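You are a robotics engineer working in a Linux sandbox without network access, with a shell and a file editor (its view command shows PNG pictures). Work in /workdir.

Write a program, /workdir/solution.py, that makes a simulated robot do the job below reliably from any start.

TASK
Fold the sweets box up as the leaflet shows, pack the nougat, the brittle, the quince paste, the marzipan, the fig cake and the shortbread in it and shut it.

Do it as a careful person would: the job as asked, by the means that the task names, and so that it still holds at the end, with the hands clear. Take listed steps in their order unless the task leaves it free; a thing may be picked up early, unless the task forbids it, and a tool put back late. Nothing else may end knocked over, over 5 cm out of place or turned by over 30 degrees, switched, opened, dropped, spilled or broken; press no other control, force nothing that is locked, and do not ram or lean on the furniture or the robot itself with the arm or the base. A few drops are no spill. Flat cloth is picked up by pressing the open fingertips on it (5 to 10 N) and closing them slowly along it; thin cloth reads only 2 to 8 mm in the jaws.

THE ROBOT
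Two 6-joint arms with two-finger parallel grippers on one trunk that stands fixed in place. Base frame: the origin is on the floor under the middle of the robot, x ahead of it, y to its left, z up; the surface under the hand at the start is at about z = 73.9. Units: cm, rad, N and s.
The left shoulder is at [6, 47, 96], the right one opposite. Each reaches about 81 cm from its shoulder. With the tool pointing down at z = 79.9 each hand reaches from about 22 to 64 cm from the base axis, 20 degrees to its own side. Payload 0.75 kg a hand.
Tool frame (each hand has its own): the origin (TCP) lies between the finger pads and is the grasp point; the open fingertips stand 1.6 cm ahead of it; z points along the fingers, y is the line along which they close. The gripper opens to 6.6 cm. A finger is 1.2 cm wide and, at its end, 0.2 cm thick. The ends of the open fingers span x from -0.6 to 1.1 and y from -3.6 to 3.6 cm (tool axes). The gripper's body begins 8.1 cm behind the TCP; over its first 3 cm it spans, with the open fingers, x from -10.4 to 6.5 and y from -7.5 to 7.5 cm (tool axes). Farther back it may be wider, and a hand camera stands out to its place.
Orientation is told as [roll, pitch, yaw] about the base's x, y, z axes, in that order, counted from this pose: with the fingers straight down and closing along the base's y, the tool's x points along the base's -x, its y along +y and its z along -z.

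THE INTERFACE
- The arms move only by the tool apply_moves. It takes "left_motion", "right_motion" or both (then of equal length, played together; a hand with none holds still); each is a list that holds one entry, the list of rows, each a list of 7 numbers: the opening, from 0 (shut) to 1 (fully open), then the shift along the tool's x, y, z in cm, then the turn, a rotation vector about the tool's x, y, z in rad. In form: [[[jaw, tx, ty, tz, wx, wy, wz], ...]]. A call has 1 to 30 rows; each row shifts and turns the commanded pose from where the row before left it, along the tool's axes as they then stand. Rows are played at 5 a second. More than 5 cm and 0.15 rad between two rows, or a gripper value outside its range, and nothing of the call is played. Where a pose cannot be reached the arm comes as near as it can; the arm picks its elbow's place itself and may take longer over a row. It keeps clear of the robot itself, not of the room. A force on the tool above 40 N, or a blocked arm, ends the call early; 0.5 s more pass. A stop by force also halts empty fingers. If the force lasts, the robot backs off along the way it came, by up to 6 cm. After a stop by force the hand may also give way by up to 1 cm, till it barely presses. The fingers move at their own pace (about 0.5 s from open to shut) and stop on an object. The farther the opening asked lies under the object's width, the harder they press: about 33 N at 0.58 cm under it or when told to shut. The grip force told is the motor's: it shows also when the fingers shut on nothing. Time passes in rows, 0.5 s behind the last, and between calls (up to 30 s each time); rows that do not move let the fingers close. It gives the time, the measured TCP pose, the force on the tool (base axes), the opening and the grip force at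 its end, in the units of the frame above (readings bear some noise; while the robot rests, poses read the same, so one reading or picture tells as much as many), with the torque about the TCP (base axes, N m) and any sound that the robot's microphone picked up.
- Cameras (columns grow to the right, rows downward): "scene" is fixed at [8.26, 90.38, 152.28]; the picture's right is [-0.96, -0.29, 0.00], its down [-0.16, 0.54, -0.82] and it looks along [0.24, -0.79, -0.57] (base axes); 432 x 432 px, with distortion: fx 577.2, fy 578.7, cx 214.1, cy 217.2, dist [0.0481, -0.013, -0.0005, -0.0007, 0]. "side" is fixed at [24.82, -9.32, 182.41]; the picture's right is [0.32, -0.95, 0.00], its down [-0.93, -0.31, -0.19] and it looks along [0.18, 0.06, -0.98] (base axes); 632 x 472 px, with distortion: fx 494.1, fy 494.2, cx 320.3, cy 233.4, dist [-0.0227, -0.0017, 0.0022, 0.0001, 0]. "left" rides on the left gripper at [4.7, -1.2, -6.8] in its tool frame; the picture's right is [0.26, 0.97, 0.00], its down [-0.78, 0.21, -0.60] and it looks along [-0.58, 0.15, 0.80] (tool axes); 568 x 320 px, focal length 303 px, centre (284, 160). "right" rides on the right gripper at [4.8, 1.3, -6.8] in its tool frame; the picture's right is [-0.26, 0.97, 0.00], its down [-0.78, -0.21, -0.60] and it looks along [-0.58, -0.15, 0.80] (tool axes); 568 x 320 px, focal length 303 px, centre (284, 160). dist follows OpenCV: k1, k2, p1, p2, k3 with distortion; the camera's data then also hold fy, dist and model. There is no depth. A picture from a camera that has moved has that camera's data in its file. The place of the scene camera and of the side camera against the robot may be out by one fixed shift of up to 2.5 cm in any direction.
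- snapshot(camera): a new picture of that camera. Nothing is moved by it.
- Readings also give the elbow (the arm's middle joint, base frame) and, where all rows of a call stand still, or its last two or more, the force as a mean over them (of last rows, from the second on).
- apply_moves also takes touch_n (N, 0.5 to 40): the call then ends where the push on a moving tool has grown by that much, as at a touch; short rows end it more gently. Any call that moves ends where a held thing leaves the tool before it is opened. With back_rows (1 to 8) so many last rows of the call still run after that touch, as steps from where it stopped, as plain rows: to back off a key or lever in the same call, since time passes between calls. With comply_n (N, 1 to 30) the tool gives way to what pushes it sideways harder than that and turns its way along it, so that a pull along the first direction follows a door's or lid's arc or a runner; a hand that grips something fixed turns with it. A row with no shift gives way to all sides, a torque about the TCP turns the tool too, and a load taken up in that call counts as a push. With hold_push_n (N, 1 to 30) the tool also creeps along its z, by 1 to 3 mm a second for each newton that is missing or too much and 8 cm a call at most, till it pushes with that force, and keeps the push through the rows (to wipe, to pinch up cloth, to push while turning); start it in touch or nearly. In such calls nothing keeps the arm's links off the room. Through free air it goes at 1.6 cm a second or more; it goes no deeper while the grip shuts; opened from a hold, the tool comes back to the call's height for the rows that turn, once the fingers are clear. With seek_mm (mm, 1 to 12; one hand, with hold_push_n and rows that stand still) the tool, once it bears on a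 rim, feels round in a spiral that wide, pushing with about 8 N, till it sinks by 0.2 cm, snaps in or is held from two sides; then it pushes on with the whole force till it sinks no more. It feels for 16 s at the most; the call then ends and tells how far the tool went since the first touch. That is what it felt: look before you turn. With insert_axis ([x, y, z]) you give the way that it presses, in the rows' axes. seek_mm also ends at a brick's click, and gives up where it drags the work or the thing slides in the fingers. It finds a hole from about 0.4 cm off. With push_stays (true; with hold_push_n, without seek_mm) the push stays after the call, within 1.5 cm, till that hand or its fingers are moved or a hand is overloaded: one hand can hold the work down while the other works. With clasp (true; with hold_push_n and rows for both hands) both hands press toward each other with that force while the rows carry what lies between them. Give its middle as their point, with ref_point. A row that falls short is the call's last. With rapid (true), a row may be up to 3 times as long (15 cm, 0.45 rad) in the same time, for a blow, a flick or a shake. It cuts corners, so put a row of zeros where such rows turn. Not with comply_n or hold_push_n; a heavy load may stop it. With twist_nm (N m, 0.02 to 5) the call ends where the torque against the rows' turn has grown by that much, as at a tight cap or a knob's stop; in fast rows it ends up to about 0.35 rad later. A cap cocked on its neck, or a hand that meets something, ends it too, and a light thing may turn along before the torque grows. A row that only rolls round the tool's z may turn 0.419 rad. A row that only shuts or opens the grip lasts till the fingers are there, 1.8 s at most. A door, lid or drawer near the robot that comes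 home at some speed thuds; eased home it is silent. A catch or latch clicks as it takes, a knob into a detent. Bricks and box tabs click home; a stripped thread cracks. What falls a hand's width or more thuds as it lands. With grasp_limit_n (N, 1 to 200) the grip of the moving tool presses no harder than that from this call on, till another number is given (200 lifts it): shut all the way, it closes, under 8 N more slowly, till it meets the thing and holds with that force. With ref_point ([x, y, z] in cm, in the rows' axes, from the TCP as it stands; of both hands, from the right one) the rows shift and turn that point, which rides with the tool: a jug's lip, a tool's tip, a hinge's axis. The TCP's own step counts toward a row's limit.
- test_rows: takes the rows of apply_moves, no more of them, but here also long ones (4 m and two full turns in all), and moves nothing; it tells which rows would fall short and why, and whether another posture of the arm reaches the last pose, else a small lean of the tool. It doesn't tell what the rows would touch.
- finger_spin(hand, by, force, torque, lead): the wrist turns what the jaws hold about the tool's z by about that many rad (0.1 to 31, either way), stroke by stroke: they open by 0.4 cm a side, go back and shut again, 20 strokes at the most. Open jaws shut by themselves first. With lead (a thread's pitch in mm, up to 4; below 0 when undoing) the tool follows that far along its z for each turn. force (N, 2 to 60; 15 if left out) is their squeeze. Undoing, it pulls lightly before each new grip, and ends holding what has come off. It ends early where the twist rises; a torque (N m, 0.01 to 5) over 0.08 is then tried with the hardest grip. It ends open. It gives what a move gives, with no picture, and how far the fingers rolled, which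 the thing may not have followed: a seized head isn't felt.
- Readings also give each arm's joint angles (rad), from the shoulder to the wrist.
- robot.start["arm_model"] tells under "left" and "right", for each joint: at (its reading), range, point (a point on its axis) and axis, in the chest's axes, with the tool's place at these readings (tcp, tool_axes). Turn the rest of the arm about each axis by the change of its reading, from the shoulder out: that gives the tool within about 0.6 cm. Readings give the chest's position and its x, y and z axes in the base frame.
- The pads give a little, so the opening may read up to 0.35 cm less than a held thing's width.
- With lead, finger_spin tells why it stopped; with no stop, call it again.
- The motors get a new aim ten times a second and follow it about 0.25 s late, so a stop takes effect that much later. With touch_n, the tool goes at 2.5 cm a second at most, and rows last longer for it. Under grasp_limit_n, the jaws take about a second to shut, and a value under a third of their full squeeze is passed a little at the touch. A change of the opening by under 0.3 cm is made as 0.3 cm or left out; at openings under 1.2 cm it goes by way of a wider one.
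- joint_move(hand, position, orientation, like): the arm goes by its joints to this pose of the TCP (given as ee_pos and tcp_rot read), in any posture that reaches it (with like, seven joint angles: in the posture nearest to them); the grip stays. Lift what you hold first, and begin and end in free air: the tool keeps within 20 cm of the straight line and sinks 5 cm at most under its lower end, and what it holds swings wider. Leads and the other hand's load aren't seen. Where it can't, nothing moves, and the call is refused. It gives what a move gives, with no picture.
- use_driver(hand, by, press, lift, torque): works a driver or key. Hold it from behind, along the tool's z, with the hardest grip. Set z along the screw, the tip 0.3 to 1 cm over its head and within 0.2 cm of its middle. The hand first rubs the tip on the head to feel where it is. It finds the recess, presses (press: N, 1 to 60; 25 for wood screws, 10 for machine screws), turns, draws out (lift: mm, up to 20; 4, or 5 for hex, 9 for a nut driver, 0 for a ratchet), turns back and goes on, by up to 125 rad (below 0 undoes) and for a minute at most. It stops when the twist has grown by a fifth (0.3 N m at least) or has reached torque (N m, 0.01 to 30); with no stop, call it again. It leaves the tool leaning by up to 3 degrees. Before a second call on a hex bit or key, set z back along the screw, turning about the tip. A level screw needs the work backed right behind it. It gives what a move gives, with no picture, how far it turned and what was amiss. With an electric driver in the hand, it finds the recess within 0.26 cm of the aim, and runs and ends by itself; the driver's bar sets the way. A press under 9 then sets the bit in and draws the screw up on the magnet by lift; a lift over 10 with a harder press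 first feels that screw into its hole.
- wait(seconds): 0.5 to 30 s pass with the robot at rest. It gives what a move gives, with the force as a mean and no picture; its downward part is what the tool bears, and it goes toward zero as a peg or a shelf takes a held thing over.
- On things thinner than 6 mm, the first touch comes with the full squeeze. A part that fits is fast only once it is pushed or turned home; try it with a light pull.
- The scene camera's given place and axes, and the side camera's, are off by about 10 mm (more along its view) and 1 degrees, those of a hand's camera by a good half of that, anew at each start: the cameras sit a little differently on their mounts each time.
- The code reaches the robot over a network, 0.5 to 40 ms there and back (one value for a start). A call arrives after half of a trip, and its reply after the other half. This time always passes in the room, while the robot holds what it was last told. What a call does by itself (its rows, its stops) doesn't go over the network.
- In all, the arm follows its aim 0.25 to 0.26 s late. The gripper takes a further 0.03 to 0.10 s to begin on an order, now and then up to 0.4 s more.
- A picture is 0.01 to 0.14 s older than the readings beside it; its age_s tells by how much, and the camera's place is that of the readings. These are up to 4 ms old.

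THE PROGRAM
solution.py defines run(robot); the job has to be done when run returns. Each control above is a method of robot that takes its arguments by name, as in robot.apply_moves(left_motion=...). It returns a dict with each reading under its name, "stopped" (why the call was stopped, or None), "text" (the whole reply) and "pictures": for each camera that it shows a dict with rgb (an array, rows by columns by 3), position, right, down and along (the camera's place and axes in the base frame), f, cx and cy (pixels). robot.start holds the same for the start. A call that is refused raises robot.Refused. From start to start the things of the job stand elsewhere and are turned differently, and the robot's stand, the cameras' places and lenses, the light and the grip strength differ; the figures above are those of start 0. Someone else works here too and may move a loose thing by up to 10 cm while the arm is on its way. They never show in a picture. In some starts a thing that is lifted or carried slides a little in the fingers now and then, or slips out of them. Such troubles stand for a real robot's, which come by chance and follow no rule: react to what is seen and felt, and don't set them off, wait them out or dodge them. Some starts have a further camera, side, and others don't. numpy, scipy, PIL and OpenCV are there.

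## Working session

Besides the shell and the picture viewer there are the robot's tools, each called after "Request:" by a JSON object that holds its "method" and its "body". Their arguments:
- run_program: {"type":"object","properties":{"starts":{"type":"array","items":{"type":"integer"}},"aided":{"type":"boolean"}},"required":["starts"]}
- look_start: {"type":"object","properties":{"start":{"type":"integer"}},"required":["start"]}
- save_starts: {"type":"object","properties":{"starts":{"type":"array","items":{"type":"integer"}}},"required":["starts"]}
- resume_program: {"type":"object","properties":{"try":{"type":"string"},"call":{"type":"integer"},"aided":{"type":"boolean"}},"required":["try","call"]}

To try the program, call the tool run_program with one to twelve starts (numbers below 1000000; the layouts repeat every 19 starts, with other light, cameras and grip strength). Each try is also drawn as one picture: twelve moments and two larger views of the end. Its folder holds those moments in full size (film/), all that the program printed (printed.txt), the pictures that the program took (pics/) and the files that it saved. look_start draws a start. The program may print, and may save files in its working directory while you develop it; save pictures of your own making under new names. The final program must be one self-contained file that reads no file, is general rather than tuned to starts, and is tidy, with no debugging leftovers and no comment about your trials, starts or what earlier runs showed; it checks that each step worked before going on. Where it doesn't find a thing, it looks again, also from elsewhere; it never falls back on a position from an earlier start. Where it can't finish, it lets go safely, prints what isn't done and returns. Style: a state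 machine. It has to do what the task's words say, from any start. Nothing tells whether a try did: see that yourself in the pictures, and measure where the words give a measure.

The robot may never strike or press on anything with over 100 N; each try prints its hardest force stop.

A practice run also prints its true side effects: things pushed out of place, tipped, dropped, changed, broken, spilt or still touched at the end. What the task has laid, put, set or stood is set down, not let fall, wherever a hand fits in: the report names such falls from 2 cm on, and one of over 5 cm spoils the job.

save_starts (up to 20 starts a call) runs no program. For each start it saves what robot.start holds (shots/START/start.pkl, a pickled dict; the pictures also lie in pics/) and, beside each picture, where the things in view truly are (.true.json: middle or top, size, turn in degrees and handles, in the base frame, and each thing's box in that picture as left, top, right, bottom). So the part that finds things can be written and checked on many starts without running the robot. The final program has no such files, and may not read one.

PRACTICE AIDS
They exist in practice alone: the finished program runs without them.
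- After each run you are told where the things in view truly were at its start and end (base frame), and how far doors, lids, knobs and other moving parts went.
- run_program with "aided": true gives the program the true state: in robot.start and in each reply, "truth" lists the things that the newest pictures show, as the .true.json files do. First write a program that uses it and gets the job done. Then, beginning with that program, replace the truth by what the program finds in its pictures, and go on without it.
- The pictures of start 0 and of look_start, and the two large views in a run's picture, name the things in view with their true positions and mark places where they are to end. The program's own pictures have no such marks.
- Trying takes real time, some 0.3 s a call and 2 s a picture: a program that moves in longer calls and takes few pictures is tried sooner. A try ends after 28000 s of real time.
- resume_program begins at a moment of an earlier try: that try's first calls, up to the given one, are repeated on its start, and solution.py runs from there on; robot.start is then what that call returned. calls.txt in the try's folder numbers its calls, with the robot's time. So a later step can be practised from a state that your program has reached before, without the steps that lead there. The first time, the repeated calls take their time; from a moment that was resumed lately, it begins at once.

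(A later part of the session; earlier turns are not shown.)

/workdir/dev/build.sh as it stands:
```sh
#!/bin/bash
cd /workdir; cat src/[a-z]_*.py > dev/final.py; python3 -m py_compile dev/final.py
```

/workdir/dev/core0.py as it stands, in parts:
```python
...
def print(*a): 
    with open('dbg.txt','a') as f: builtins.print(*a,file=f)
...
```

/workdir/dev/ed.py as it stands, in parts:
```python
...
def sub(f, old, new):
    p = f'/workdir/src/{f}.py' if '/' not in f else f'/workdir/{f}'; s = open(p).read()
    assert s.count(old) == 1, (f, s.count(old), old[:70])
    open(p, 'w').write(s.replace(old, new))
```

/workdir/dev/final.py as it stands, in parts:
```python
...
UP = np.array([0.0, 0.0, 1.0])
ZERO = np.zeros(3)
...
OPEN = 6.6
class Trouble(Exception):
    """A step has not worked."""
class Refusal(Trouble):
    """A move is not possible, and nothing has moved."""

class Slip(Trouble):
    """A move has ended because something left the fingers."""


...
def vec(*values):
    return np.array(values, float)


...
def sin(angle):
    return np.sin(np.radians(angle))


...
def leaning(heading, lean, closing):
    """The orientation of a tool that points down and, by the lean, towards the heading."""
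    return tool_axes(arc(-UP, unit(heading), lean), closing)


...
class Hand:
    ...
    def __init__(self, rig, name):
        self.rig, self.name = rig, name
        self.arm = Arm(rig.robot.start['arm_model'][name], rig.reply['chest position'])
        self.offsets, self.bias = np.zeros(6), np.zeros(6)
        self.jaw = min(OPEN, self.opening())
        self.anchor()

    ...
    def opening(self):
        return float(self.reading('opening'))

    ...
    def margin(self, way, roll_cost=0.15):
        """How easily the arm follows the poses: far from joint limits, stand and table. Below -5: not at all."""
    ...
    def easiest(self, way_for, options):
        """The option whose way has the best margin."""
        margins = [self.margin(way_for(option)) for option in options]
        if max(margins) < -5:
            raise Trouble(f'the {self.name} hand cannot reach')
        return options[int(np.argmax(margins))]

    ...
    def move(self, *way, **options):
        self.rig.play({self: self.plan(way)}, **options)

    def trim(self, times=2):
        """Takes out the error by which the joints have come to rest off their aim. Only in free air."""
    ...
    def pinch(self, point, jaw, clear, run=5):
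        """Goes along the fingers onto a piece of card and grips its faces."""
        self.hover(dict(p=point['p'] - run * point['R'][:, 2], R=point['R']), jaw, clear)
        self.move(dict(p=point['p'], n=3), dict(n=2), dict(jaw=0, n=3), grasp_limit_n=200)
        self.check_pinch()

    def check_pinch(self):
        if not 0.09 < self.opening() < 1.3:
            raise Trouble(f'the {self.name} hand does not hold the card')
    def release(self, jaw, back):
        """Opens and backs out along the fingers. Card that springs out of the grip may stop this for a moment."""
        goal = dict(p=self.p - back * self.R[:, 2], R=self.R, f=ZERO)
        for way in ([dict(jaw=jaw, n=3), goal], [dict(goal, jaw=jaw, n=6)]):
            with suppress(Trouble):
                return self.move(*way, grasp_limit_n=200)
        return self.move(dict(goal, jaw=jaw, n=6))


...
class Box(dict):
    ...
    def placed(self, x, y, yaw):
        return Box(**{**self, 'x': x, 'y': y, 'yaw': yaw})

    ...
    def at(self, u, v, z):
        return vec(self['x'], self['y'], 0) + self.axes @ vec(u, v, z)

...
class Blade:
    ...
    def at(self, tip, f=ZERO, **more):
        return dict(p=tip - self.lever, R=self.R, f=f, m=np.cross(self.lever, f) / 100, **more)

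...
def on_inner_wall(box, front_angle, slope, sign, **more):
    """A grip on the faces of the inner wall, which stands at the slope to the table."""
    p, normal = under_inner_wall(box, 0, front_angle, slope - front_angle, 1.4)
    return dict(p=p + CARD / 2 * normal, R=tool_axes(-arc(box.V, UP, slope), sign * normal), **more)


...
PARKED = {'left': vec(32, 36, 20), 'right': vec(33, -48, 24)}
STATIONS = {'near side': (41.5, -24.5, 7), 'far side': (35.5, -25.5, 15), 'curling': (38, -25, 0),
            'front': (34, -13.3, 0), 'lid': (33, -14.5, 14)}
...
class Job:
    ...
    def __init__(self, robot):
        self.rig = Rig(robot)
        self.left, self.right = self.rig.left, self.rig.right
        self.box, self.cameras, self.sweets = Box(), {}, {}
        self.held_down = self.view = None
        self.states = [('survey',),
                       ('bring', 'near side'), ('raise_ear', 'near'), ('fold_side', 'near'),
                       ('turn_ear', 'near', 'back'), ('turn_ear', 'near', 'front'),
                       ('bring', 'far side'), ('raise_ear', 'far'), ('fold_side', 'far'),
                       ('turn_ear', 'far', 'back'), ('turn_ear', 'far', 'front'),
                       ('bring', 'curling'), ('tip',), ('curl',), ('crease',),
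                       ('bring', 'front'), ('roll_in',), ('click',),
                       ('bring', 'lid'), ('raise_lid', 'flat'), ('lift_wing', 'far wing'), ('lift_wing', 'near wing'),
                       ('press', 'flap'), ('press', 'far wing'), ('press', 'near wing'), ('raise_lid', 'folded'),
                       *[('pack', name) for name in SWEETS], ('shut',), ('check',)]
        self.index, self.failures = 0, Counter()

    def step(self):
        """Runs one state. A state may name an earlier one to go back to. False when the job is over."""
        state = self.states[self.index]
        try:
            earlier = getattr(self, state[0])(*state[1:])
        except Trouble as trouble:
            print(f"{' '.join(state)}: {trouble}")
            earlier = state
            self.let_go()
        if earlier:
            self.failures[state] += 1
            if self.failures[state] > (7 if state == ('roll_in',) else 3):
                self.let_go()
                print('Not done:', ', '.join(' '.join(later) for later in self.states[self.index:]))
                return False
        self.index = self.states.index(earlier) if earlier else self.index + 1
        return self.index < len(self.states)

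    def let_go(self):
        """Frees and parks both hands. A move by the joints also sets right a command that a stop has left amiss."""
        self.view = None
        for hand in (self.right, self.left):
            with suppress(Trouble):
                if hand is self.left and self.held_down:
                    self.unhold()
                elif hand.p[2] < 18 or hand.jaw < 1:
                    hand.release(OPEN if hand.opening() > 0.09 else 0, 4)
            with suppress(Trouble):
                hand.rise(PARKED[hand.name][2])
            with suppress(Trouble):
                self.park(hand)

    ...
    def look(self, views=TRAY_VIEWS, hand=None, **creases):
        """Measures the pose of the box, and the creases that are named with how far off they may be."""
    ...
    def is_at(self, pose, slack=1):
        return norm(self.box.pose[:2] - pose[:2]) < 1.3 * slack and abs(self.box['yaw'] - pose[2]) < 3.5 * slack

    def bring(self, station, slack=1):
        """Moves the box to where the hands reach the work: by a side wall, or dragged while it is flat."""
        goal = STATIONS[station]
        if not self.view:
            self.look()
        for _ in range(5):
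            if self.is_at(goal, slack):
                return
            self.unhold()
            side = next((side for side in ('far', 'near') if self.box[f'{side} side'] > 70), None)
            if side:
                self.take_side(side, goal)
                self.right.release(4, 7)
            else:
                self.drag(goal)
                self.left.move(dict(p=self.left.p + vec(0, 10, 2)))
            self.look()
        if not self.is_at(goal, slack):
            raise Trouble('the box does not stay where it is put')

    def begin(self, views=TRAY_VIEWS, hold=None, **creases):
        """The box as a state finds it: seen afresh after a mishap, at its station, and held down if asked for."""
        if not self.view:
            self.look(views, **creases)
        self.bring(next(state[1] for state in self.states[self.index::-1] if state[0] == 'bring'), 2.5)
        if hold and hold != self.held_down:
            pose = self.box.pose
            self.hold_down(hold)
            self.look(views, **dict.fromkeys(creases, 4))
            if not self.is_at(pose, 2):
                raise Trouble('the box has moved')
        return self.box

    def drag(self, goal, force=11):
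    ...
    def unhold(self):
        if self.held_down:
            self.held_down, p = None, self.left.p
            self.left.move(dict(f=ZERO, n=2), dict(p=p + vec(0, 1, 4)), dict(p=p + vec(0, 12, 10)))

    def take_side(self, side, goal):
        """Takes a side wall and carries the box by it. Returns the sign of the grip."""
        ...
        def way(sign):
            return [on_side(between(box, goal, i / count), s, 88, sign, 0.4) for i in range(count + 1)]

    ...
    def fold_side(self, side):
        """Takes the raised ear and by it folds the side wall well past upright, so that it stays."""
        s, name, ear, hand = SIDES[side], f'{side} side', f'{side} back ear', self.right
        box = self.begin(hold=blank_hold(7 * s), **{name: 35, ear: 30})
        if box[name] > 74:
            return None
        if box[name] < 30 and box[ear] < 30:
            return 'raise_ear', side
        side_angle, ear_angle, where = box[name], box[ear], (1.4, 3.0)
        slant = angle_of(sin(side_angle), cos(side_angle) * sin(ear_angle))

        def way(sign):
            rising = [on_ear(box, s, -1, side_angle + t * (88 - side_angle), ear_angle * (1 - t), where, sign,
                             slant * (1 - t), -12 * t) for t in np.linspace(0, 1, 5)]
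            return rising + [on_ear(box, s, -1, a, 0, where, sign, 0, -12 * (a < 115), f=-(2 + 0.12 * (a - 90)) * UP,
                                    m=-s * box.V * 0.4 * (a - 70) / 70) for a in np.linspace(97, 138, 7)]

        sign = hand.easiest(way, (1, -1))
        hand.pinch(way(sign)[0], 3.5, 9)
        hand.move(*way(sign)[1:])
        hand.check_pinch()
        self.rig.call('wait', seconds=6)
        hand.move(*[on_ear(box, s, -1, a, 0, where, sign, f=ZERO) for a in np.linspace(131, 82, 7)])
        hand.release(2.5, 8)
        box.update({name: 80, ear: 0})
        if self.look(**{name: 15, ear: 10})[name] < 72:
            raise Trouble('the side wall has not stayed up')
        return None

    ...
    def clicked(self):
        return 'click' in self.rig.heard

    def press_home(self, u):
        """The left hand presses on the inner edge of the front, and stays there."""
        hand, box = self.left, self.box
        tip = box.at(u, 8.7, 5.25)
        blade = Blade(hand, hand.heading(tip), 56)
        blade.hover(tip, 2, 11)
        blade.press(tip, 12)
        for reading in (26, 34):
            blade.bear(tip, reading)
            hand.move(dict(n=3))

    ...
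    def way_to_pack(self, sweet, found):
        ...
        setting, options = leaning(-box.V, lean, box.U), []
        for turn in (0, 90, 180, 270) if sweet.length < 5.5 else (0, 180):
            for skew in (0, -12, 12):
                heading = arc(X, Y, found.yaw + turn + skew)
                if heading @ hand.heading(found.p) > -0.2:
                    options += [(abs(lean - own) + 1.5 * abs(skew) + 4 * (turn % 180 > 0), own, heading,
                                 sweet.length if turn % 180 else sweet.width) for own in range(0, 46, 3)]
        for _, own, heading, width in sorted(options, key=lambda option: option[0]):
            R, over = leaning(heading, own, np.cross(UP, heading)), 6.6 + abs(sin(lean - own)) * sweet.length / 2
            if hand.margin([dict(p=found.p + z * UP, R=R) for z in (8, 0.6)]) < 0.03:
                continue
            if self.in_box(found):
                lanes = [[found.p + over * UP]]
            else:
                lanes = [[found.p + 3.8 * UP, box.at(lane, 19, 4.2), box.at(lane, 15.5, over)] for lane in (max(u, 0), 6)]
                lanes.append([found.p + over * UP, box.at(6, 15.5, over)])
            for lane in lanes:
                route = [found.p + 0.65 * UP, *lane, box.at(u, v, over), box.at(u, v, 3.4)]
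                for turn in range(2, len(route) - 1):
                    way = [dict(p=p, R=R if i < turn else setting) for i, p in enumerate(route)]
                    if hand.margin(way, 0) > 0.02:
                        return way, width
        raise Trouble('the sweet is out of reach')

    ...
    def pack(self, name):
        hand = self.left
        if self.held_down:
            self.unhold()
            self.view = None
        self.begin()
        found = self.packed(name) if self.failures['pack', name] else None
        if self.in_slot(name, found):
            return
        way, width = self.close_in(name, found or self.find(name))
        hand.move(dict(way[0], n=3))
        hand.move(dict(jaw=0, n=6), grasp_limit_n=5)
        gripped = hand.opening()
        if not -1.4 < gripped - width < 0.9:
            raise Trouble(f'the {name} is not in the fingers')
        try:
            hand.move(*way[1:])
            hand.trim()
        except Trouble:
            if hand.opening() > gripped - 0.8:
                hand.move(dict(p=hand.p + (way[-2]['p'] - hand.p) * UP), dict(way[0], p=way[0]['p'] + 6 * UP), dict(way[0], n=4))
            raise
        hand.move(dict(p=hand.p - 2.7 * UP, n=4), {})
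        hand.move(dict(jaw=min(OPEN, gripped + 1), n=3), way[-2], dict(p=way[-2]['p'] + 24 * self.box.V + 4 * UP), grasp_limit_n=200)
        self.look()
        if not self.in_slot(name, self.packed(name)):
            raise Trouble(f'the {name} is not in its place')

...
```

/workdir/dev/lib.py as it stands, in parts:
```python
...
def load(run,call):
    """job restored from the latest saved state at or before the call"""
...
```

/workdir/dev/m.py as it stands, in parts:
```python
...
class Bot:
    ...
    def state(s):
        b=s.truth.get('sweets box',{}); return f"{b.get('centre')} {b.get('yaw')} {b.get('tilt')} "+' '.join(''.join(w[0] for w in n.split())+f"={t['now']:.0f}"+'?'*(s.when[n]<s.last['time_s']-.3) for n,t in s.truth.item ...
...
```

```bash
cd /workdir; for s in 1027 1028 1029 1030 1032 1034; do echo "## $s"; awk '/=== \(.roll_in/{f=1} /=== \(.bring., .lid/{f=0} f' runs/113_start$s/dbg.txt | grep -v "fork\.\|hover\|swing\|hold_floor\|\.fork\|\.roll " | cut -c1-130 | sed 's/ j0.0 g[0-9.]*//' | awk '/seat_tabs|bear|press|release|rise|fit|===|!!!|heard/' | head -34 | tail -30; done 2>&1 | cut -c1-120 | head -150; grep -h -o " j0\.0[0-9]* " runs/113_start*/dbg.txt | sort | uniq -c
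```

```text
## 1027
326 497s roll_in.seat_tabs r[ 7.1 10.8  6.8]e[-0.2 -0.2 -0.2] F[-4 -3  2] 
327 498s seat_tabs.trim r[ 7.3 10.9  6.9]e[ 0.1 -0.  -0.1] F[ 1  0 -1] 
328 499s seat_tabs.trim r[ 7.3 10.9  6.8]e[-0.  -0.  -0.2] F[ 6  4 -3] 
329 500s seat_tabs.press r[ 7.2 10.9  5.5]e[-0.  -0.1  0.2] F[-1 -1 17] 
330 501s seat_tabs.bear r[ 7.2 10.9  5.5]e[-0.  -0.1  0.2] F[ 0  3 24] 
331 503s roll_in.seat_tabs r[ 7.2 10.9  5.5]e[-0.1 -0.1  0.2] F[ 0  2 23] 
332 504s seat_tabs.bear r[ 7.2 10.9  5.4]e[-0.1 -0.1  0.1] F[ 2  7 30] 
333 505s roll_in.seat_tabs r[ 7.2 10.8  5.4]e[-0.1 -0.1  0. ] F[ 2  8 30] 
334 507s roll_in.seat_tabs r[ 6.9 10.9  6.6]e[-0.4  0.1 -0.4] F[ 6  4 -5] 
335 507s seat_tabs.trim r[ 7.2 10.7  7. ]e[-0.  -0.1 -0.1] F[ 3  2 -3] 
336 508s seat_tabs.trim r[ 7.6 10.9  7.3]e[0.3 0.1 0.2] F[ 6  4 -4] 
337 510s seat_tabs.press r[ 7.4 10.7  5.5]e[ 0.2 -0.1  0.1] F[-2  1 13] 
338 511s seat_tabs.bear r[ 7.4 10.7  5.4]e[ 0.1 -0.1  0.1] F[ 2  8 23] 
339 512s roll_in.seat_tabs r[ 7.4 10.7  5.4]e[ 0.1 -0.1  0.1] F[ 2  7 23] 
340 513s seat_tabs.bear r[ 7.4 10.7  5.4]e[ 0.1 -0.1  0. ] F[ 4 10 31] 
341 515s roll_in.seat_tabs r[ 7.4 10.7  5.4]e[ 0.1 -0.2  0. ] F[ 3 10 30] 
342 516s roll_in.seat_tabs r[ 7.4 11.1  7. ]e[ 0.1  0.1 -0.1] F[ 6  4 -4] 
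343 517s seat_tabs.trim r[ 7.3 11.   7.1]e[0. 0. 0.] F[ 6  4 -4] 
344 519s seat_tabs.press r[ 7.3 10.8  5.4]e[ 0.1 -0.1  0. ] F[ 0  2 12] 
345 520s seat_tabs.bear r[ 7.3 10.8  5.3]e[ 0.  -0.2 -0. ] F[ 4  8 25] 
346 522s roll_in.seat_tabs r[ 7.3 10.8  5.3]e[ 0.  -0.2 -0. ] F[ 4  9 24] 
347 523s seat_tabs.bear r[ 7.2 10.7  5.3]e[-0.  -0.2 -0.1] F[ 5 12 32] 
348 524s roll_in.seat_tabs r[ 7.3 10.7  5.3]e[-0.  -0.2 -0.1] F[ 4 11 32]  heard: click, click
349 526s roll_in.release l[-5.2 10.2 11.2]e[-0.7  0.1 -0.8] F[ 0 -2 -2] j6.59 g0.0 
355 534s press_home.press l[-3.   8.7  5.4]e[-0.   0.1  0. ] F[-1  1 17] 
356 535s press_home.bear l[-3.   8.7  5.4]e[-0.   0.1 -0. ] F[ 2 -4 22] 
357 536s press_home.bear l[-3.   8.7  5.3]e[-0.   0.1 -0.1] F[ 2 -6 24] 
358 537s roll_in.press_home l[-3.   8.7  5.3]e[-0.1  0.1 -0.1] F[ 4 -9 22] 
359 538s press_home.bear l[-3.   8.7  5.3]e[-0.1  0.1 -0.1] F[  5 -13  27] 
360 539s press_home.bear l[-3.   8.7  5.2]e[-0.1  0.1 -0.2] F[  4 -12  32] 
## 1028
=== ('roll_in',) call 273 sim 433 real 1162 at 01:01:52 pics 38
294 463s roll_in.seat_tabs l[-5.2  9.9  0.5]e[-0.7  0.1 -0.5] F[-3  5  2] j1.28 g6.2 
295 465s roll_in.seat_tabs r[ 3.6 -2.7  8.5]e[-0.4 -0.2 -0. ] F[-1  0 -3] 
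296 469s roll_in.seat_tabs r[7.2 7.6 9.3]e[-0.1 -0.4 -0.1] F[-6 -3  2] 
297 470s roll_in.seat_tabs r[ 7.  10.9  6.9]e[-0.3 -0.1 -0.2] F[-6 -4  2] 
298 471s seat_tabs.trim r[ 7.2 11.   7. ]e[-0.1  0.  -0. ] F[-7 -3  3] 
299 473s seat_tabs.press r[ 7.3 10.8  5.2]e[ 0.1 -0.1 -0.2] F[ 0  2 14]  heard: click, click
300 474s seat_tabs.bear r[ 7.3 10.8  5.1]e[ 0.  -0.2 -0.2] F[ 3  9 23] 
301 476s roll_in.seat_tabs r[ 7.3 10.8  5.1]e[ 0.  -0.2 -0.2] F[ 1  9 24] 
302 479s roll_in.release l[-4.8  9.9 10.9]e[-0.3  0.2 -1.1] F[ 0 -1 -3] j6.59 g0.1 
308 487s press_home.press l[-3.1  8.7  5.2]e[-0.2  0.1 -0.2] F[-3  4 16] 
309 488s press_home.bear l[-3.1  8.7  5.2]e[-0.2  0.1 -0.2] F[ 2 -5 17] 
310 489s press_home.bear l[-3.1  8.8  5.1]e[-0.2  0.2 -0.3] F[ 4 -9 21] 
311 490s press_home.bear l[-3.1  8.8  5.1]e[-0.2  0.2 -0.3] F[  5 -10  22] 
312 491s roll_in.press_home l[-3.2  8.8  5.1]e[-0.2  0.2 -0.3] F[ 4 -9 22] 
313 492s press_home.bear l[-3.2  8.8  5.1]e[-0.2  0.2 -0.3] F[  5 -12  29] 
314 493s press_home.bear l[-3.2  8.8  5.1]e[-0.2  0.2 -0.3] F[ 4 -9 34] 
315 494s roll_in.press_home l[-3.2  8.8  5.1]e[-0.2  0.2 -0.3] F[  4 -10  32] 
317 497s roll_in.release r[10.   7.   7.3]e[ 0.4 -0.2 -0.2] F[ 6  3 -4] 
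318 498s roll_in.rise r[ 9.7  6.9 13.6]e[ 0.1 -0.3 -0.4] F[ 5  3 -3] 
321 503s picture.rise r[ 9.8  6.9 22.2]e[ 0.1 -0.3 -0.6] F[ 0  0 -3] j6.59 g0.0 
   fit 323 q0.85 n271 d0.2 x=34.4 y=-14.1 y=-0.9 fw=83.5 | TRUE  
=== ('click',) call 323 sim 505 real 1366 at 01:05:17 pics 39
## 1029
=== ('roll_in',) call 277 sim 435 real 1153 at 01:01:52 pics 41
298 466s roll_in.seat_tabs l[-5.3  9.6  0.8]e[-0.8 -0.3 -0.2] F[-4  6  0] j1.02 g5.6 
299 468s roll_in.seat_tabs r[ 3.8 -2.6  8.5]e[-0.2 -0.1 -0.1] F[ 0  1 -3] 
300 471s roll_in.seat_tabs r[7.  7.6 9. ]e[-0.2 -0.3 -0.3] F[-6 -2  3] 
301 473s roll_in.seat_tabs r[ 6.9 10.8  6.7]e[-0.4 -0.2 -0.3] F[-6 -4  2] 
302 473s seat_tabs.trim r[ 7.3 10.9  6.9]e[ 0.  -0.1 -0.2] F[-6 -4  3] 
303 474s seat_tabs.trim r[ 7.4 10.9  7. ]e[ 0.1 -0.  -0.1] F[ 3  2 -2] 
304 476s seat_tabs.press r[ 7.4 11.   5.5]e[ 0.1 -0.   0.1] F[-1  2 16] 
305 477s seat_tabs.bear r[ 7.3 10.9  5.4]e[ 0.1 -0.1  0. ] F[ 2  7 22] 
306 478s roll_in.seat_tabs r[ 7.3 10.9  5.4]e[ 0.1 -0.1  0. ] F[ 2  6 21] 
307 479s seat_tabs.bear r[ 7.3 10.8  5.3]e[ 0.1 -0.1 -0.1] F[ 4 11 30] 
308 481s roll_in.seat_tabs r[ 7.3 10.8  5.1]e[ 0.1 -0.2 -0.2] F[ 6 11 28]  heard: click, click
309 483s roll_in.release l[-4.7 10.  11.2]e[-0.2  0.1 -0.8] F[ 0 -2 -3] j6.6 g0.0 
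315 491s press_home.press l[-3.   8.7  5.2]e[-0.1  0.  -0.2] F[-1  5 18] 
316 492s press_home.bear l[-3.   8.7  5.1]e[-0.1  0.  -0.3] F[ 1  1 22] 
317 493s press_home.bear l[-3.   8.7  5.1]e[-0.1  0.1 -0.3] F[ 1 -3 21] 
318 494s press_home.bear l[-3.   8.7  5.1]e[-0.1  0.  -0.3] F[ 3 -7 21] 
319 495s press_home.bear l[-3.   8.7  5.1]e[-0.1  0.  -0.3] F[ 4 -8 25] 
320 496s roll_in.press_home l[-3.   8.7  5.1]e[-0.1  0.1 -0.3] F[ 4 -8 24] 
321 497s press_home.bear l[-3.   8.7  5. ]e[-0.1  0.1 -0.4] F[ 4 -9 31] 
322 498s roll_in.press_home l[-3.1  8.7  5. ]e[-0.1  0.1 -0.4] F[  5 -10  31] 
324 500s roll_in.release r[9.7 6.8 7. ]e[ 0.1 -0.3 -0.5] F[ 0  1 -2] 
325 502s roll_in.rise r[ 9.7  6.9 13.5]e[ 0.1 -0.3 -0.5] F[ 4  2 -3] 
328 506s picture.rise r[ 9.9  7.  22.4]e[ 0.2 -0.1 -0.4] F[ 0  0 -3] j6.6 g0.1 
   fit 330 q0.83 n257 d0.3 x=34.4 y=-13.4 y=-0.7 fw=83.1 | TRUE  
=== ('click',) call 330 sim 508 real 1362 at 01:05:21 pics 42
## 1030
320 500s roll_in.seat_tabs r[ 7.  11.1  7. ]e[-0.2  0.1 -0.1] F[-5 -3  2] 
321 500s seat_tabs.trim r[ 7.2 11.   6.9]e[-0.1  0.  -0.2] F[-5 -3  2] 
322 501s seat_tabs.trim r[ 7.2 10.9  6.9]e[-0.1 -0.  -0.1] F[-5 -2  2] 
323 503s seat_tabs.press r[ 7.4 11.   5.4]e[0.1 0.  0.1] F[-2  1 16] 
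324 504s seat_tabs.bear r[ 7.4 11.   5.3]e[ 0.1  0.  -0. ] F[-2  3 24] 
325 506s roll_in.seat_tabs r[ 7.4 10.9  5.3]e[ 0.1 -0.  -0. ] F[-2  4 24] 
326 507s seat_tabs.bear r[ 7.4 10.9  5.3]e[ 0.1 -0.1 -0.1] F[ 4  8 28] 
327 508s roll_in.seat_tabs r[ 7.3 10.9  5.2]e[ 0.1 -0.1 -0.2] F[ 4  9 27] 
328 510s roll_in.seat_tabs r[ 7.2 10.7  6.4]e[-0.1 -0.1 -0.7] F[ 7  5 -3]  heard: click, click
329 511s seat_tabs.trim r[ 7.3 10.8  6.9]e[ 0.  -0.  -0.1] F[ 4  3 -4] 
330 511s seat_tabs.trim r[ 7.3 10.9  7.1]e[0.1 0.1 0.1] F[ 6  3 -4] 
331 513s seat_tabs.press r[ 7.6 10.6  5.3]e[ 0.3 -0.2 -0. ] F[ 5  4 10] 
332 514s seat_tabs.bear r[ 7.4 10.4  5.2]e[ 0.1 -0.4 -0.1] F[ 3  9 24] 
333 516s roll_in.seat_tabs r[ 7.4 10.4  5.2]e[ 0.1 -0.4 -0.1] F[ 4  8 24] 
334 518s roll_in.release l[-4.7  9.8 11.2]e[-0.2 -0.1 -0.8] F[ 1 -1 -4] j6.59 g0.0 
340 526s press_home.press l[-3.   8.6  5.2]e[-0.  -0.  -0.2] F[ 0  0 14] 
341 527s press_home.bear l[-3.   8.6  5.1]e[-0.   0.  -0.3] F[ 2 -3 21] 
342 528s press_home.bear l[-3.   8.6  5.1]e[-0.1  0.  -0.3] F[ 5 -8 22] 
343 529s roll_in.press_home l[-3.   8.6  5.1]e[-0.1  0.  -0.3] F[ 4 -8 21] 
344 530s press_home.bear l[-3.   8.7  5. ]e[-0.1  0.  -0.3] F[  6 -12  27] 
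345 531s press_home.bear l[-3.   8.7  5. ]e[-0.1  0.1 -0.4] F[  7 -12  28] 
346 532s press_home.bear l[-3.   8.5  5.4]e[-0.  -0.1 -0. ] F[ 0 -1  1] stopped in row 2 (left hand): the force on the t
!!! roll_in: apply_moves ended early: stopped in row 2 (left hand): the force on the tool passed its limit at 42 N (the 
347 534s let_go.release r[9.7 7.8 8.3]e[0.5 0.1 1. ] F[ 0  0 -3] 
348 536s let_go.rise r[ 9.4  7.6 25.1]e[ 0.2 -0.   1.1] F[ 1  2 -3] 
350 539s let_go.release l[-4.2 11.1  8.3]e[ 0.1 -0.3  0.5] F[ 2 -4 -4] 
351 541s let_go.rise l[-4.3 11.2 20.7]e[ 0.1 -0.2  0.7] F[ 1 -1 -3] 
=== ('roll_in',) call 352 sim 543 real 1490 at 01:06:17 pics 39
353 544s picture.rise r[ -1.  -34.   24.5]e[-0.1  0.1  0.5] F[ 3  0 -1] j6.59 g0.0 
   fit 355 q0.77 n234 d15.0 x=34.4 y=-14.1 y=-2.3 fw=84.6 iw=73.0 | TRUE  
## 1032
315 489s roll_in.seat_tabs r[ 7.  11.1  6.6]e[-0.3  0.1 -0.4] F[-5 -3  3] 
316 490s seat_tabs.trim r[ 7.2 10.9  6.9]e[-0.1 -0.1 -0.1] F[-1  0 -1] 
317 490s seat_tabs.trim r[ 7.3 10.9  7. ]e[ 0.  -0.  -0.1] F[ 6  3 -1] 
318 492s seat_tabs.press r[ 7.3 10.6  4.9]e[ 0.  -0.3 -0.5] F[ 1  3 12] 
319 493s seat_tabs.bear r[ 7.2 10.6  4.9]e[-0.  -0.4 -0.5] F[ 1  7 27] 
320 495s roll_in.seat_tabs r[ 7.2 10.5  4.8]e[-0.  -0.4 -0.5] F[ 2  8 24] 
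321 496s seat_tabs.bear r[ 7.2 10.5  4.8]e[-0.  -0.5 -0.6] F[ 5 11 30] 
322 497s roll_in.seat_tabs r[ 7.2 10.5  4.7]e[-0.  -0.5 -0.6] F[ 2  8 28] 
323 499s roll_in.seat_tabs r[ 7.2 10.6  6.6]e[-0.1 -0.2 -0.5] F[ 8  4 -4] 
324 499s seat_tabs.trim r[ 7.4 10.9  7.1]e[ 0.2  0.  -0. ] F[ 7  5 -3] 
325 500s seat_tabs.trim r[ 7.3 10.7  7.1]e[ 0.  -0.1  0.1] F[ 0  0 -4] 
326 502s seat_tabs.press r[ 7.2 10.2  4.8]e[-0.  -0.7 -0.6] F[-1  1  9] 
327 503s seat_tabs.bear r[ 7.2 10.1  4.8]e[-0.1 -0.7 -0.6] F[ 1  5 25] 
328 504s roll_in.seat_tabs r[ 7.2 10.1  4.8]e[-0.1 -0.7 -0.6] F[ 1  4 24]  heard: click, click
329 507s roll_in.release l[-4.5 10.4 11.7]e[ 0.   0.5 -0.3] F[ 0 -1 -3] j6.6 g0.1 
335 514s press_home.press l[-3.1  8.6  5.3]e[-0.1  0.  -0.1] F[ 0 -2 14] 
336 515s press_home.bear l[-3.1  8.6  5.3]e[-0.1  0.  -0.1] F[ 1  0 24] 
337 516s roll_in.press_home l[-3.1  8.7  5.2]e[-0.1  0.  -0.1] F[ 3 -4 21] 
338 517s press_home.bear l[-3.1  8.7  5.2]e[-0.1  0.  -0.2] F[  6 -10  28] 
339 518s press_home.bear l[-3.1  8.7  5.1]e[-0.1  0.1 -0.3] F[ 5 -9 31] 
340 519s roll_in.press_home l[-3.1  8.7  5.1]e[-0.1  0.1 -0.3] F[ 6 -8 30] 
342 522s roll_in.release r[6.5 9.3 4.9]e[-3.1  2.4 -2.6] F[ 12  26 -26] 
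343 523s roll_in.rise r[6.5 9.3 4.9]e[-3.2  2.3 -9.1] F[ 0  0 -2] stopped in row 2 (right hand): the force on the tool 
!!! roll_in: apply_moves ended early: stopped in row 2 (right hand): the force on the tool passed its limit at 40 N (the
344 525s let_go.release r[6.9 8.1 7.2]e[-1.6  1.8  0.5] F[ 0  2 -5] 
345 526s let_go.rise r[ 8.5  6.3 25.3]e[-0.1 -0.   1.3] F[ 0  1 -3] 
347 530s let_go.release l[-5.1 10.7  8.7]e[ 0.2 -0.4  1.1] F[ 2 -5 -3] 
348 531s let_go.rise l[-5.2 11.1 20.9]e[ 0.1 -0.   0.9] F[ 1  1 -3] 
=== ('roll_in',) call 349 sim 533 real 1441 at 01:05:30 pics 39
350 534s picture.rise r[ -0.7 -34.5  24.6]e[-0.1  0.1  0.6] F[1 0 0] j6.59 g0.0 
## 1034
305 483s roll_in.seat_tabs r[ 7.  10.8  6.6]e[-0.2 -0.2 -0.4] F[-5 -4  2] 
306 484s seat_tabs.trim r[ 7.3 11.   6.9]e[ 0.   0.1 -0.1] F[-6 -3  2] 
307 485s seat_tabs.trim r[ 7.2 10.9  6.9]e[-0.  -0.1 -0.1] F[ 5  4 -3] 
308 488s seat_tabs.press r[ 7.4 10.9  5.5]e[ 0.2 -0.   0.2] F[ 0  3 14] 
309 488s seat_tabs.bear r[ 7.4 10.8  5.4]e[ 0.2 -0.2  0. ] F[ 3  8 23] 
    823  j0.0 
      3  j0.04 
```

```bash
cd /workdir/dev; cp final.py good_113.py; cat ed.py; cat dry.py; nproc; python3 - <<'E'
from ed import sub
sub('a_motion','''class Slip(Trouble):''','''class Cramped(Trouble):
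    """A hand cannot do its work on the box where that stands."""


class Slip(Trouble):''')
sub('a_motion','''        self.jaw = min(OPEN, self.opening())
''','''        self.jaw, self.pinching = min(OPEN, self.opening()), False
''')
sub('a_motion','''        if max(margins) < -5:
            raise Trouble(f'the {self.name} hand cannot reach')''','''        if max(margins) < -5:
            raise Cramped(f'the {self.name} hand cannot reach')''')
sub('a_motion','''        self.move(dict(p=point['p'], n=3), dict(n=2), dict(jaw=0, n=3), grasp_limit_n=200)
        self.check_pinch()

    def check_pinch(self):
        if not''','''        self.pinching = True
        self.move(dict(p=point['p'], n=3), dict(n=2), dict(jaw=0, n=3), grasp_limit_n=200)
        if not''')
sub('a_motion','''        goal = dict(p=self.p - back * self.R[:, 2], R=self.R, f=ZERO)
''','''        goal, self.pinching = dict(p=self.p - back * self.R[:, 2], R=self.R, f=ZERO), False
''')
import re
p='/workdir/src/d_job.py'; s=open(p).read(); print(s.count('        hand.check_pinch()\n')); open(p,'w').write(s.replace('        hand.check_pinch()\n',''))
sub('d_job',"OPEN if hand.opening() > 0.09 else 0","OPEN if hand.pinching or hand.opening() > 0.09 else 0")
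sub('d_job',"'near side': (41.5, -24.5, 7)","'near side': (42, -24.6, 9.5)")
sub('d_job','''        self.held_down = self.view = None
''','''        self.held_down = self.view = self.trouble = None
''')
sub('d_job','''            earlier = getattr(self, state[0])(*state[1:])
        except Trouble as trouble:
            print(f"{' '.join(state)}: {trouble}")
            earlier = state
''','''            earlier, self.trouble = getattr(self, state[0])(*state[1:]), None
        except Trouble as trouble:
            print(f"{' '.join(state)}: {trouble}")
            earlier, self.trouble = state, trouble
''')
sub('d_job','''        """Moves the box to where the hands reach the work: by a side wall, or dragged while it is flat."""
        goal = STATIONS[station]
        if not self.view:
            self.look()
        for _ in range(5):
            if self.is_at(goal, slack):
                return
            self.unhold()
            side = next((side for side in ('far', 'near') if self.box[f'{side} side'] > 70), None)
            if side:
                self.take_side(side, goal)
                self.right.release(4, 7)
            else:
                self.drag(goal)
                self.left.move(dict(p=self.left.p + vec(0, 10, 2)))
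            self.look()
        if not self.is_at(goal, slack):
            raise Trouble('the box does not stay where it is put')
''','''        """Moves the box to where the hands reach the work."""
        goal = STATIONS[station]
        if not self.view:
            self.look()
        for _ in range(5):
            if self.is_at(goal, slack):
                return
            self.carry(goal)
        if not self.is_at(goal, 1.5 * slack):
            raise Trouble('the box does not stay where it is put')

    def carry(self, goal):
        """Moves the box by a side wall, or drags it while it is flat."""
        self.unhold()
        side = next((side for side in ('far', 'near') if self.box[f'{side} side'] > 70), None)
        if side:
            self.take_side(side, goal)
            self.right.release(4, 7)
        else:
            self.drag(goal)
            self.left.move(dict(p=self.left.p + vec(0, 10, 2)))
        self.look()
''')
sub('d_job','''        self.bring(next(state[1] for state in self.states[self.index::-1] if state[0] == 'bring'), 2.5)
''','''        station = next(state[1] for state in self.states[self.index::-1] if state[0] == 'bring')
        if isinstance(self.trouble, Cramped) and not self.is_at(STATIONS[station], 0.3):
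            self.carry(STATIONS[station])
        self.bring(station, 2.5)
''')
sub('d_job',"for reading in (26, 34):","for reading in (26, 31 if self.clicked() else 34):")
sub('d_job','''            R, over = leaning(heading, own, np.cross(UP, heading)), 6.6 + abs(sin(lean - own)) * sweet.length / 2
''','''            R, over = leaning(heading, own, np.cross(UP, heading)), 7.3 + abs(sin(lean - own)) * sweet.length / 2
''')
sub('d_job','''                lanes = [[found.p + 3.8 * UP, box.at(lane, 19, 4.2), box.at(lane, 15.5, over)] for lane in (max(u, 0), 6)]
                lanes.append([found.p + over * UP, box.at(6, 15.5, over)])
''','''                lanes = [[found.p + 3.8 * UP, box.at(lane, 19, 4.2), box.at(lane, 17.5, over)]
                         for lane in (max(u, 2), 6)] + [[found.p + over * UP, box.at(6, 17.5, over)]]
                lanes = lanes[min(2, self.failures[self.states[self.index]]):]
''')
sub('d_job','''            hand.move(*way[1:])
            hand.trim()''','''            hand.move(*[dict(point, n=3) for point in way[1:]])
            hand.trim()''')
sub('d_job','''        hand.move(dict(p=hand.p - 2.7 * UP, n=4), {})
''','''        with suppress(Trouble):
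            hand.move(dict(p=hand.p - 2.7 * UP, n=4), {})
''')
sub('d_job',"raise Trouble('the sweet is out of reach')","raise Cramped('the sweet is out of reach')")
E
./build.sh
```

```text
"""tiny edit helper: from ed import *; sub('d_job', old, new)"""
def sub(f, old, new):
    p = f'/workdir/src/{f}.py' if '/' not in f else f'/workdir/{f}'; s = open(p).read()
    assert s.count(old) == 1, (f, s.count(old), old[:70])
    open(p, 'w').write(s.replace(old, new))
"""Kinematic dry run of dev/final.py: python3 dev/dry.py [starts] ; looks return the expected state plus a small error"""
import sys,pickle,json,time; sys.path.insert(0,'/workdir/dev')
import final
from final import *
np.set_printoptions(precision=2,suppress=True,linewidth=200,legacy='1.25')
class Fake:
    class Refused(Exception): pass
    def __init__(s,n):
        s.start=pickle.load(open(f'/workdir/shots/{n}/start.pkl','rb')); s.r=dict(s.start); s.calls=0; s.pics=0; s.width=.19
        s.arm={h:Arm(s.start['arm_model'][h],s.start['chest position']) for h in('left','right')}; s.q={h:np.array(s.r[h+'_joint angles'])[JOINTS] for h in s.arm}
    def out(s):
        s.calls+=1
        for h,a in s.arm.items():
            p,R,_=a.forward(s.q[h]); s.r[h+'_ee_pos']=list(p+TABLE); s.r[h+'_tcp_rot']=list(Rotation.from_matrix(R@TOOL_DOWN).as_euler('xyz')); s.r[h+'_joint angles']=list(np.insert(s.q[h],2,0))
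        return dict(s.r,stopped=None,text='heard: click')
    def apply_moves(s,left_motion=None,right_motion=None,**k):
        for h,mo in(('left',left_motion),('right',right_motion)):
            if not mo: continue
            assert 1<=len(mo[0])<=30; json.dumps(mo); p,R,_=s.arm[h].forward(s.q[h])
            for r in mo[0]: p=p+R@r[1:4]; R=R@spin(r[4:]); s.q[h],e=s.arm[h].inverse(p,R,s.q[h]); s.r[h+'_opening']=round(max(s.width,r[0]*6.6),2)
        s.r['time_s']+=.5+.2*len((left_motion or right_motion)[0]); return s.out()
    def joint_move(s,hand,position,orientation,like): s.q[hand]=np.array(like)[JOINTS]; s.r['time_s']+=2; return s.out()
    def wait(s,seconds): s.r['time_s']+=seconds; return s.out()
    def snapshot(s,camera): s.pics+=1; return s.out()
def truth(n):
    T={}
    for c in('scene','side','left','right'):
        try: d=json.load(open(f'/workdir/shots/{n}/pics/000_{c}.true.json'))
        except FileNotFoundError: continue
        for t in (d['things'] if isinstance(d,dict) else d): T[t['name']]=t
    return T
def dry(n,noise=1,verbose=False,psi=None):
    f=Fake(n); job=Job(f); T=truth(n); rnd=np.random.default_rng(n); b=T['sweets box']; P=[*b['centre'][:2],b['yaw']%360-180]
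    class Fit:
        quality=1
        def __init__(s,view,box,spreads): s.box=box; s.first=spreads['x']==7
        def by_area(s,c=0): return s
        def by_edges(s): return s
        def doubt(s): return 0
        def values(s):
            if s.first: return dict(zip(BOX_KEYS,P))
            st=job.states[job.index]; v={}
            if st[0] in('bring','crease') and getattr(job,'noised',None)!=tuple(s.box.pose): v=dict(zip(BOX_KEYS,s.box.pose+noise*rnd.uniform(-1,1,3)*[.8,.8,3])); job.noised=tuple(v.values())
            if st[0]=='raise_ear' and s.box[st[1]+' back ear']==40: v[st[1]+' back ear']=52
            if st[0]=='tip' and psi: v['back wall'],v['lid']=psi
            return v
    final.BoxFit=Fit; final.calibrate=lambda v,b:[5,5]; Camera.learn_card=Camera.learn_mount=lambda *a:None; View.__init__=View.refresh=lambda *a:None; Hand.trim=lambda *a:None
    def find(view,sw,c,half):
        nm=[k for k,v in SWEETS.items() if v is sw][0]; t=T[nm]
        if half==11: w=f.width; f.width=.19; return Sighting(job.box.at(*sw.slot,.3),0,float(w>1))
        return Sighting(vec(*t['centre'][:2],0),t['yaw'],1)
    final.find_sweet=find; g=Job.close_in
    def grasp(s,*a):
        R,w=g(s,*a); f.width=w; d=[round(np.degrees(np.arccos(-R[i]['R'][2,2]))) for i in(0,-1)]
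        if abs(d[0]-d[1])>7: print('  ',n,a[0],'leans',d)
        return R,w
    job.close_in=lambda *a:grasp(job,*a); final.print=lambda *a:print('  ',n,*a)
    while True:
        st=job.states[job.index]; t=f.r['time_s']; k=f.pics; c=time.process_time(); ok=job.step()
        if verbose: print(st,round(f.r['time_s']-t),'s',f.pics-k,'pics',round(time.process_time()-c,1),'cpu')
        if not ok: break
        if job.failures[st]: job.index=job.states.index(st)+1; job.failures.clear()
        if job.index>=len(job.states): break
    print(n,np.round(P),'sim',round(f.r['time_s']),'calls',f.calls,'pics',f.pics); return job
if __name__=='__main__':
    for n in map(int,sys.argv[1:]): dry(n,verbose=len(sys.argv)==2)
2
6
```

```bash
cd /workdir/dev; python3 - <<'E'
from ed import sub
sub('a_motion','''class Cramped(Trouble):
    """A hand cannot do its work on the box where that stands."""


''','')
sub('a_motion',"raise Cramped(f'the","raise Refusal(f'the")
sub('a_motion','''            raise Trouble(f"the {self.name} hand cannot reach {point''','''            raise Refusal(f"the {self.name} hand cannot reach {point''')
sub('d_job',"raise Cramped('the sweet","raise Refusal('the sweet")
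sub('d_job',"isinstance(self.trouble, Cramped)","isinstance(self.trouble, Refusal)")
E
./build.sh; cat > dry2.py <<'E'
import sys,dry,time
for n in map(int,sys.argv[2:]):
    t=time.time(); dry.dry(n,noise=float(sys.argv[1])); sys.stdout.flush()
E
export OMP_NUM_THREADS=1 OPENBLAS_NUM_THREADS=1; ls ../shots | tr '\n' ' '; time (timeout 200 python3 dry2.py 1.15 0 1 2 3 4 5 6 7 8 9 > /tmp/d1.txt 2>&1 & timeout 200 python3 dry2.py 1.15 10 11 12 13 14 15 16 17 18 > /tmp/d2.txt 2>&1; wait); cat /tmp/d1.txt /tmp/d2.txt
```

```text
0 1 10 11 12 13 14 15 16 17 18 2 3 4 5 6 7 8 9    0 nougat leans [24, 33]
   0 marzipan leans [24, 12]
0 [ 50. -20.   0.] sim 821 calls 495 pics 65
1 [ 41. -17.  -4.] sim 828 calls 502 pics 66
2 [ 40. -20.   6.] sim 826 calls 501 pics 66
3 [ 37. -13.   0.] sim 828 calls 503 pics 66
4 [ 41. -21.  14.] sim 820 calls 497 pics 65
5 [ 47. -24. -21.] sim 825 calls 500 pics 66
   6 nougat leans [30, 42]
   6 brittle leans [24, 45]
6 [ 42. -18.  24.] sim 823 calls 499 pics 65
   7 nougat leans [24, 33]
7 [ 38. -21. -27.] sim 827 calls 503 pics 66
   8 nougat leans [30, 39]
   8 brittle leans [30, 42]
   8 fig cake leans [33, 18]
   8 shortbread leans [21, 12]
8 [ 38. -15. -24.] sim 827 calls 501 pics 66
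   9 nougat leans [24, 39]
9 [ 41. -16.  32.] sim 824 calls 499 pics 65
   10 brittle leans [15, 45]
   10 fig cake leans [36, 18]
10 [ 39. -22. -14.] sim 827 calls 503 pics 66
   11 fig cake leans [30, 18]
11 [ 43. -22. -13.] sim 825 calls 501 pics 66
   12 brittle leans [27, 39]
12 [ 35. -22. -12.] sim 826 calls 501 pics 66
   13 brittle leans [18, 39]
   13 shortbread leans [33, 12]
13 [ 46. -22.   2.] sim 823 calls 499 pics 65
14 [ 40. -16.   3.] sim 828 calls 503 pics 66
15 [ 40. -14. -11.] sim 827 calls 503 pics 66
   16 nougat leans [27, 36]
   16 brittle leans [24, 42]
16 [ 38. -20.  26.] sim 825 calls 500 pics 65
   17 nougat leans [24, 36]
   17 brittle leans [21, 39]
17 [ 41. -15.   1.] sim 826 calls 501 pics 66
18 [ 47. -15.   5.] sim 825 calls 499 pics 65
real	1m18.628s
user	2m25.634s
sys	0m0.244s
```

```bash
cd /workdir/dev; export OMP_NUM_THREADS=1 OPENBLAS_NUM_THREADS=1; cat > r2.py <<'E'
from lib import *
job=load('113_start1029',256); b0=job.box; hand=job.right
def marg(box,front,iw=1):
    def way(option):
        sign, slope = option
        p, R = on_inner_wall(box, front, front + iw, sign)['p'], on_inner_wall(box, front, slope, sign)['R']
        return [dict(p=p - 4.5 * R[:, 2], R=R), dict(p=p, R=R),
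                *[on_inner_wall(box, front, a, sign) for a in np.linspace(slope + 6, 146, 10)],
                *[on_inner_wall(box, a, 146, sign) for a in np.linspace(front, 14, 3)]]
    slope = next((slope for slope in (62, 66, 70) if max(hand.margin(way((s, slope))[:2]) for s in (1, -1)) > 0.03), 74)
    return slope, round(max(hand.margin(way((s,slope))) for s in (1,-1)),2), way
s,m,way=marg(b0,32.4); print(b0.pose,s,m)
for sl in (62,66,70,74):
  for sg in (1,-1): W=way((sg,sl)); print(sl,sg,[round(hand.margin(W[:k]),2) for k in range(1,16)])
for yaw in (-3,0,3):
    print('yaw',yaw)
    for y in (-26.5,-25,-23.5): print('  ',y,[marg(b0.placed(x,y,yaw),32.4)[:2] for x in (36,37,38,39,40)])
E
python3 r2.py & mkdir -p /tmp/old; cp good_113.py /tmp/old/final.py; sed "s#/workdir/dev'#/tmp/old'#" dry.py > /tmp/old/dry.py; cp dry2.py /tmp/old; (cd /tmp/old; python3 dry2.py 1.15 6 8 10 13 > /tmp/d3.txt); wait; cat /tmp/d3.txt; cd ..; for s in 1027 1028 1029 1030 1032 1034; do grep -B1 "=== ('crease" runs/113_start$s/dbg.txt | grep fit; done
```

```text
[ 38.8  -25.25  -1.18] 62 -0.3
62 1 [0.06, 0.06, 0.05, 0.04, 0.03, 0.01, -0.02, -0.05, -10.76, -10.76, -10.76, -10.76, -10.76, -10.76, -10.76]
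62 -1 [0.0, -0.0, -0.01, -0.02, -0.03, -0.05, -0.07, -0.11, -0.16, -0.21, -0.26, -0.29, -0.29, -0.29, -0.3]
66 1 [0.19, 0.19, 0.18, 0.17, 0.15, 0.14, 0.11, 0.07, -11.98, -11.98, -11.98, -11.98, -11.98, -11.98, -11.98]
66 -1 [0.16, 0.16, 0.15, 0.14, 0.13, 0.11, 0.08, 0.05, -0.0, -0.05, -0.1, -0.13, -0.13, -0.13, -0.13]
70 1 [0.28, 0.27, 0.27, 0.26, 0.24, 0.22, 0.2, 0.03, -13.22, -13.22, -13.22, -13.22, -13.22, -13.22, -13.22]
70 -1 [0.26, 0.25, 0.25, 0.24, 0.22, 0.2, 0.17, 0.14, 0.09, 0.04, 0.0, -0.03, -0.03, -0.03, -0.03]
74 1 [0.35, 0.33, 0.32, 0.31, 0.29, 0.27, 0.25, -0.05, -14.49, -14.49, -14.49, -14.49, -14.49, -14.49, -14.49]
74 -1 [0.33, 0.31, 0.31, 0.29, 0.28, 0.26, 0.23, 0.19, 0.15, 0.1, 0.06, 0.04, 0.04, 0.03, 0.03]
yaw -3
   -26.5 [(62, -0.11), (62, -0.14), (62, -0.18), (62, -0.23), (62, -10.79)]
   -25 [(62, -0.2), (62, -0.26), (66, -0.16), (66, -0.21), (66, -0.29)]
   -23.5 [(66, -0.18), (66, -0.23), (66, -10.3), (70, -0.18), (70, -0.25)]
yaw 0
   -26.5 [(62, -0.06), (62, -0.09), (62, -0.12), (62, -0.15), (62, -0.2)]
   -25 [(62, -0.14), (62, -0.17), (62, -0.22), (62, -0.29), (66, -0.18)]
   -23.5 [(62, -0.26), (66, -0.15), (66, -0.2), (66, -0.27), (70, -0.15)]
yaw 3
   -26.5 [(62, -0.01), (62, -0.04), (62, -0.06), (62, -0.09), (62, -0.12)]
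   -25 [(62, -0.08), (62, -0.11), (62, -0.14), (62, -0.18), (62, -0.24)]
   -23.5 [(62, -0.17), (62, -0.22), (62, -0.28), (66, -0.17), (66, -0.22)]
   6 nougat leans [30, 42]
   6 brittle leans [24, 45]
6 [ 42. -18.  24.] sim 819 calls 499 pics 65
   8 nougat leans [30, 39]
   8 brittle leans [30, 42]
   8 fig cake leans [33, 18]
   8 shortbread leans [21, 12]
8 [ 38. -15. -24.] sim 823 calls 501 pics 66
   10 fold_side near: the right hand cannot reach
   10 turn_ear near back: the right hand cannot reach
   10 brittle leans [15, 45]
   10 fig cake leans [36, 18]
10 [ 39. -22. -14.] sim 806 calls 502 pics 67
   13 brittle leans [18, 39]
   13 shortbread leans [33, 12]
13 [ 46. -22.   2.] sim 818 calls 499 pics 65
   fit 285 q0.76 n162 d3.1 x=38.4 y=-25.6 y=0.3 fw=31.5 iw=-1.9 | TRUE  
   fit 259 q0.78 n156 d3.9 x=38.1 y=-25.1 y=-0.3 fw=34.7 iw=0.7 | TRUE  
   fit 256 q0.85 n158 d3.8 x=38.8 y=-25.2 y=-1.2 fw=32.4 iw=1.0 | TRUE  
   fit 280 q0.71 n130 d3.6 x=38.1 y=-24.9 y=-0.1 fw=35.5 iw=0.4 | TRUE  
   fit 275 q0.77 n113 d3.8 x=38.5 y=-25.6 y=0.2 fw=28.1 iw=-0.5 | TRUE  
   fit 261 q0.86 n128 d3.0 x=38.3 y=-25.2 y=0.3 fw=32.5 iw=1.3 | TRUE  
```

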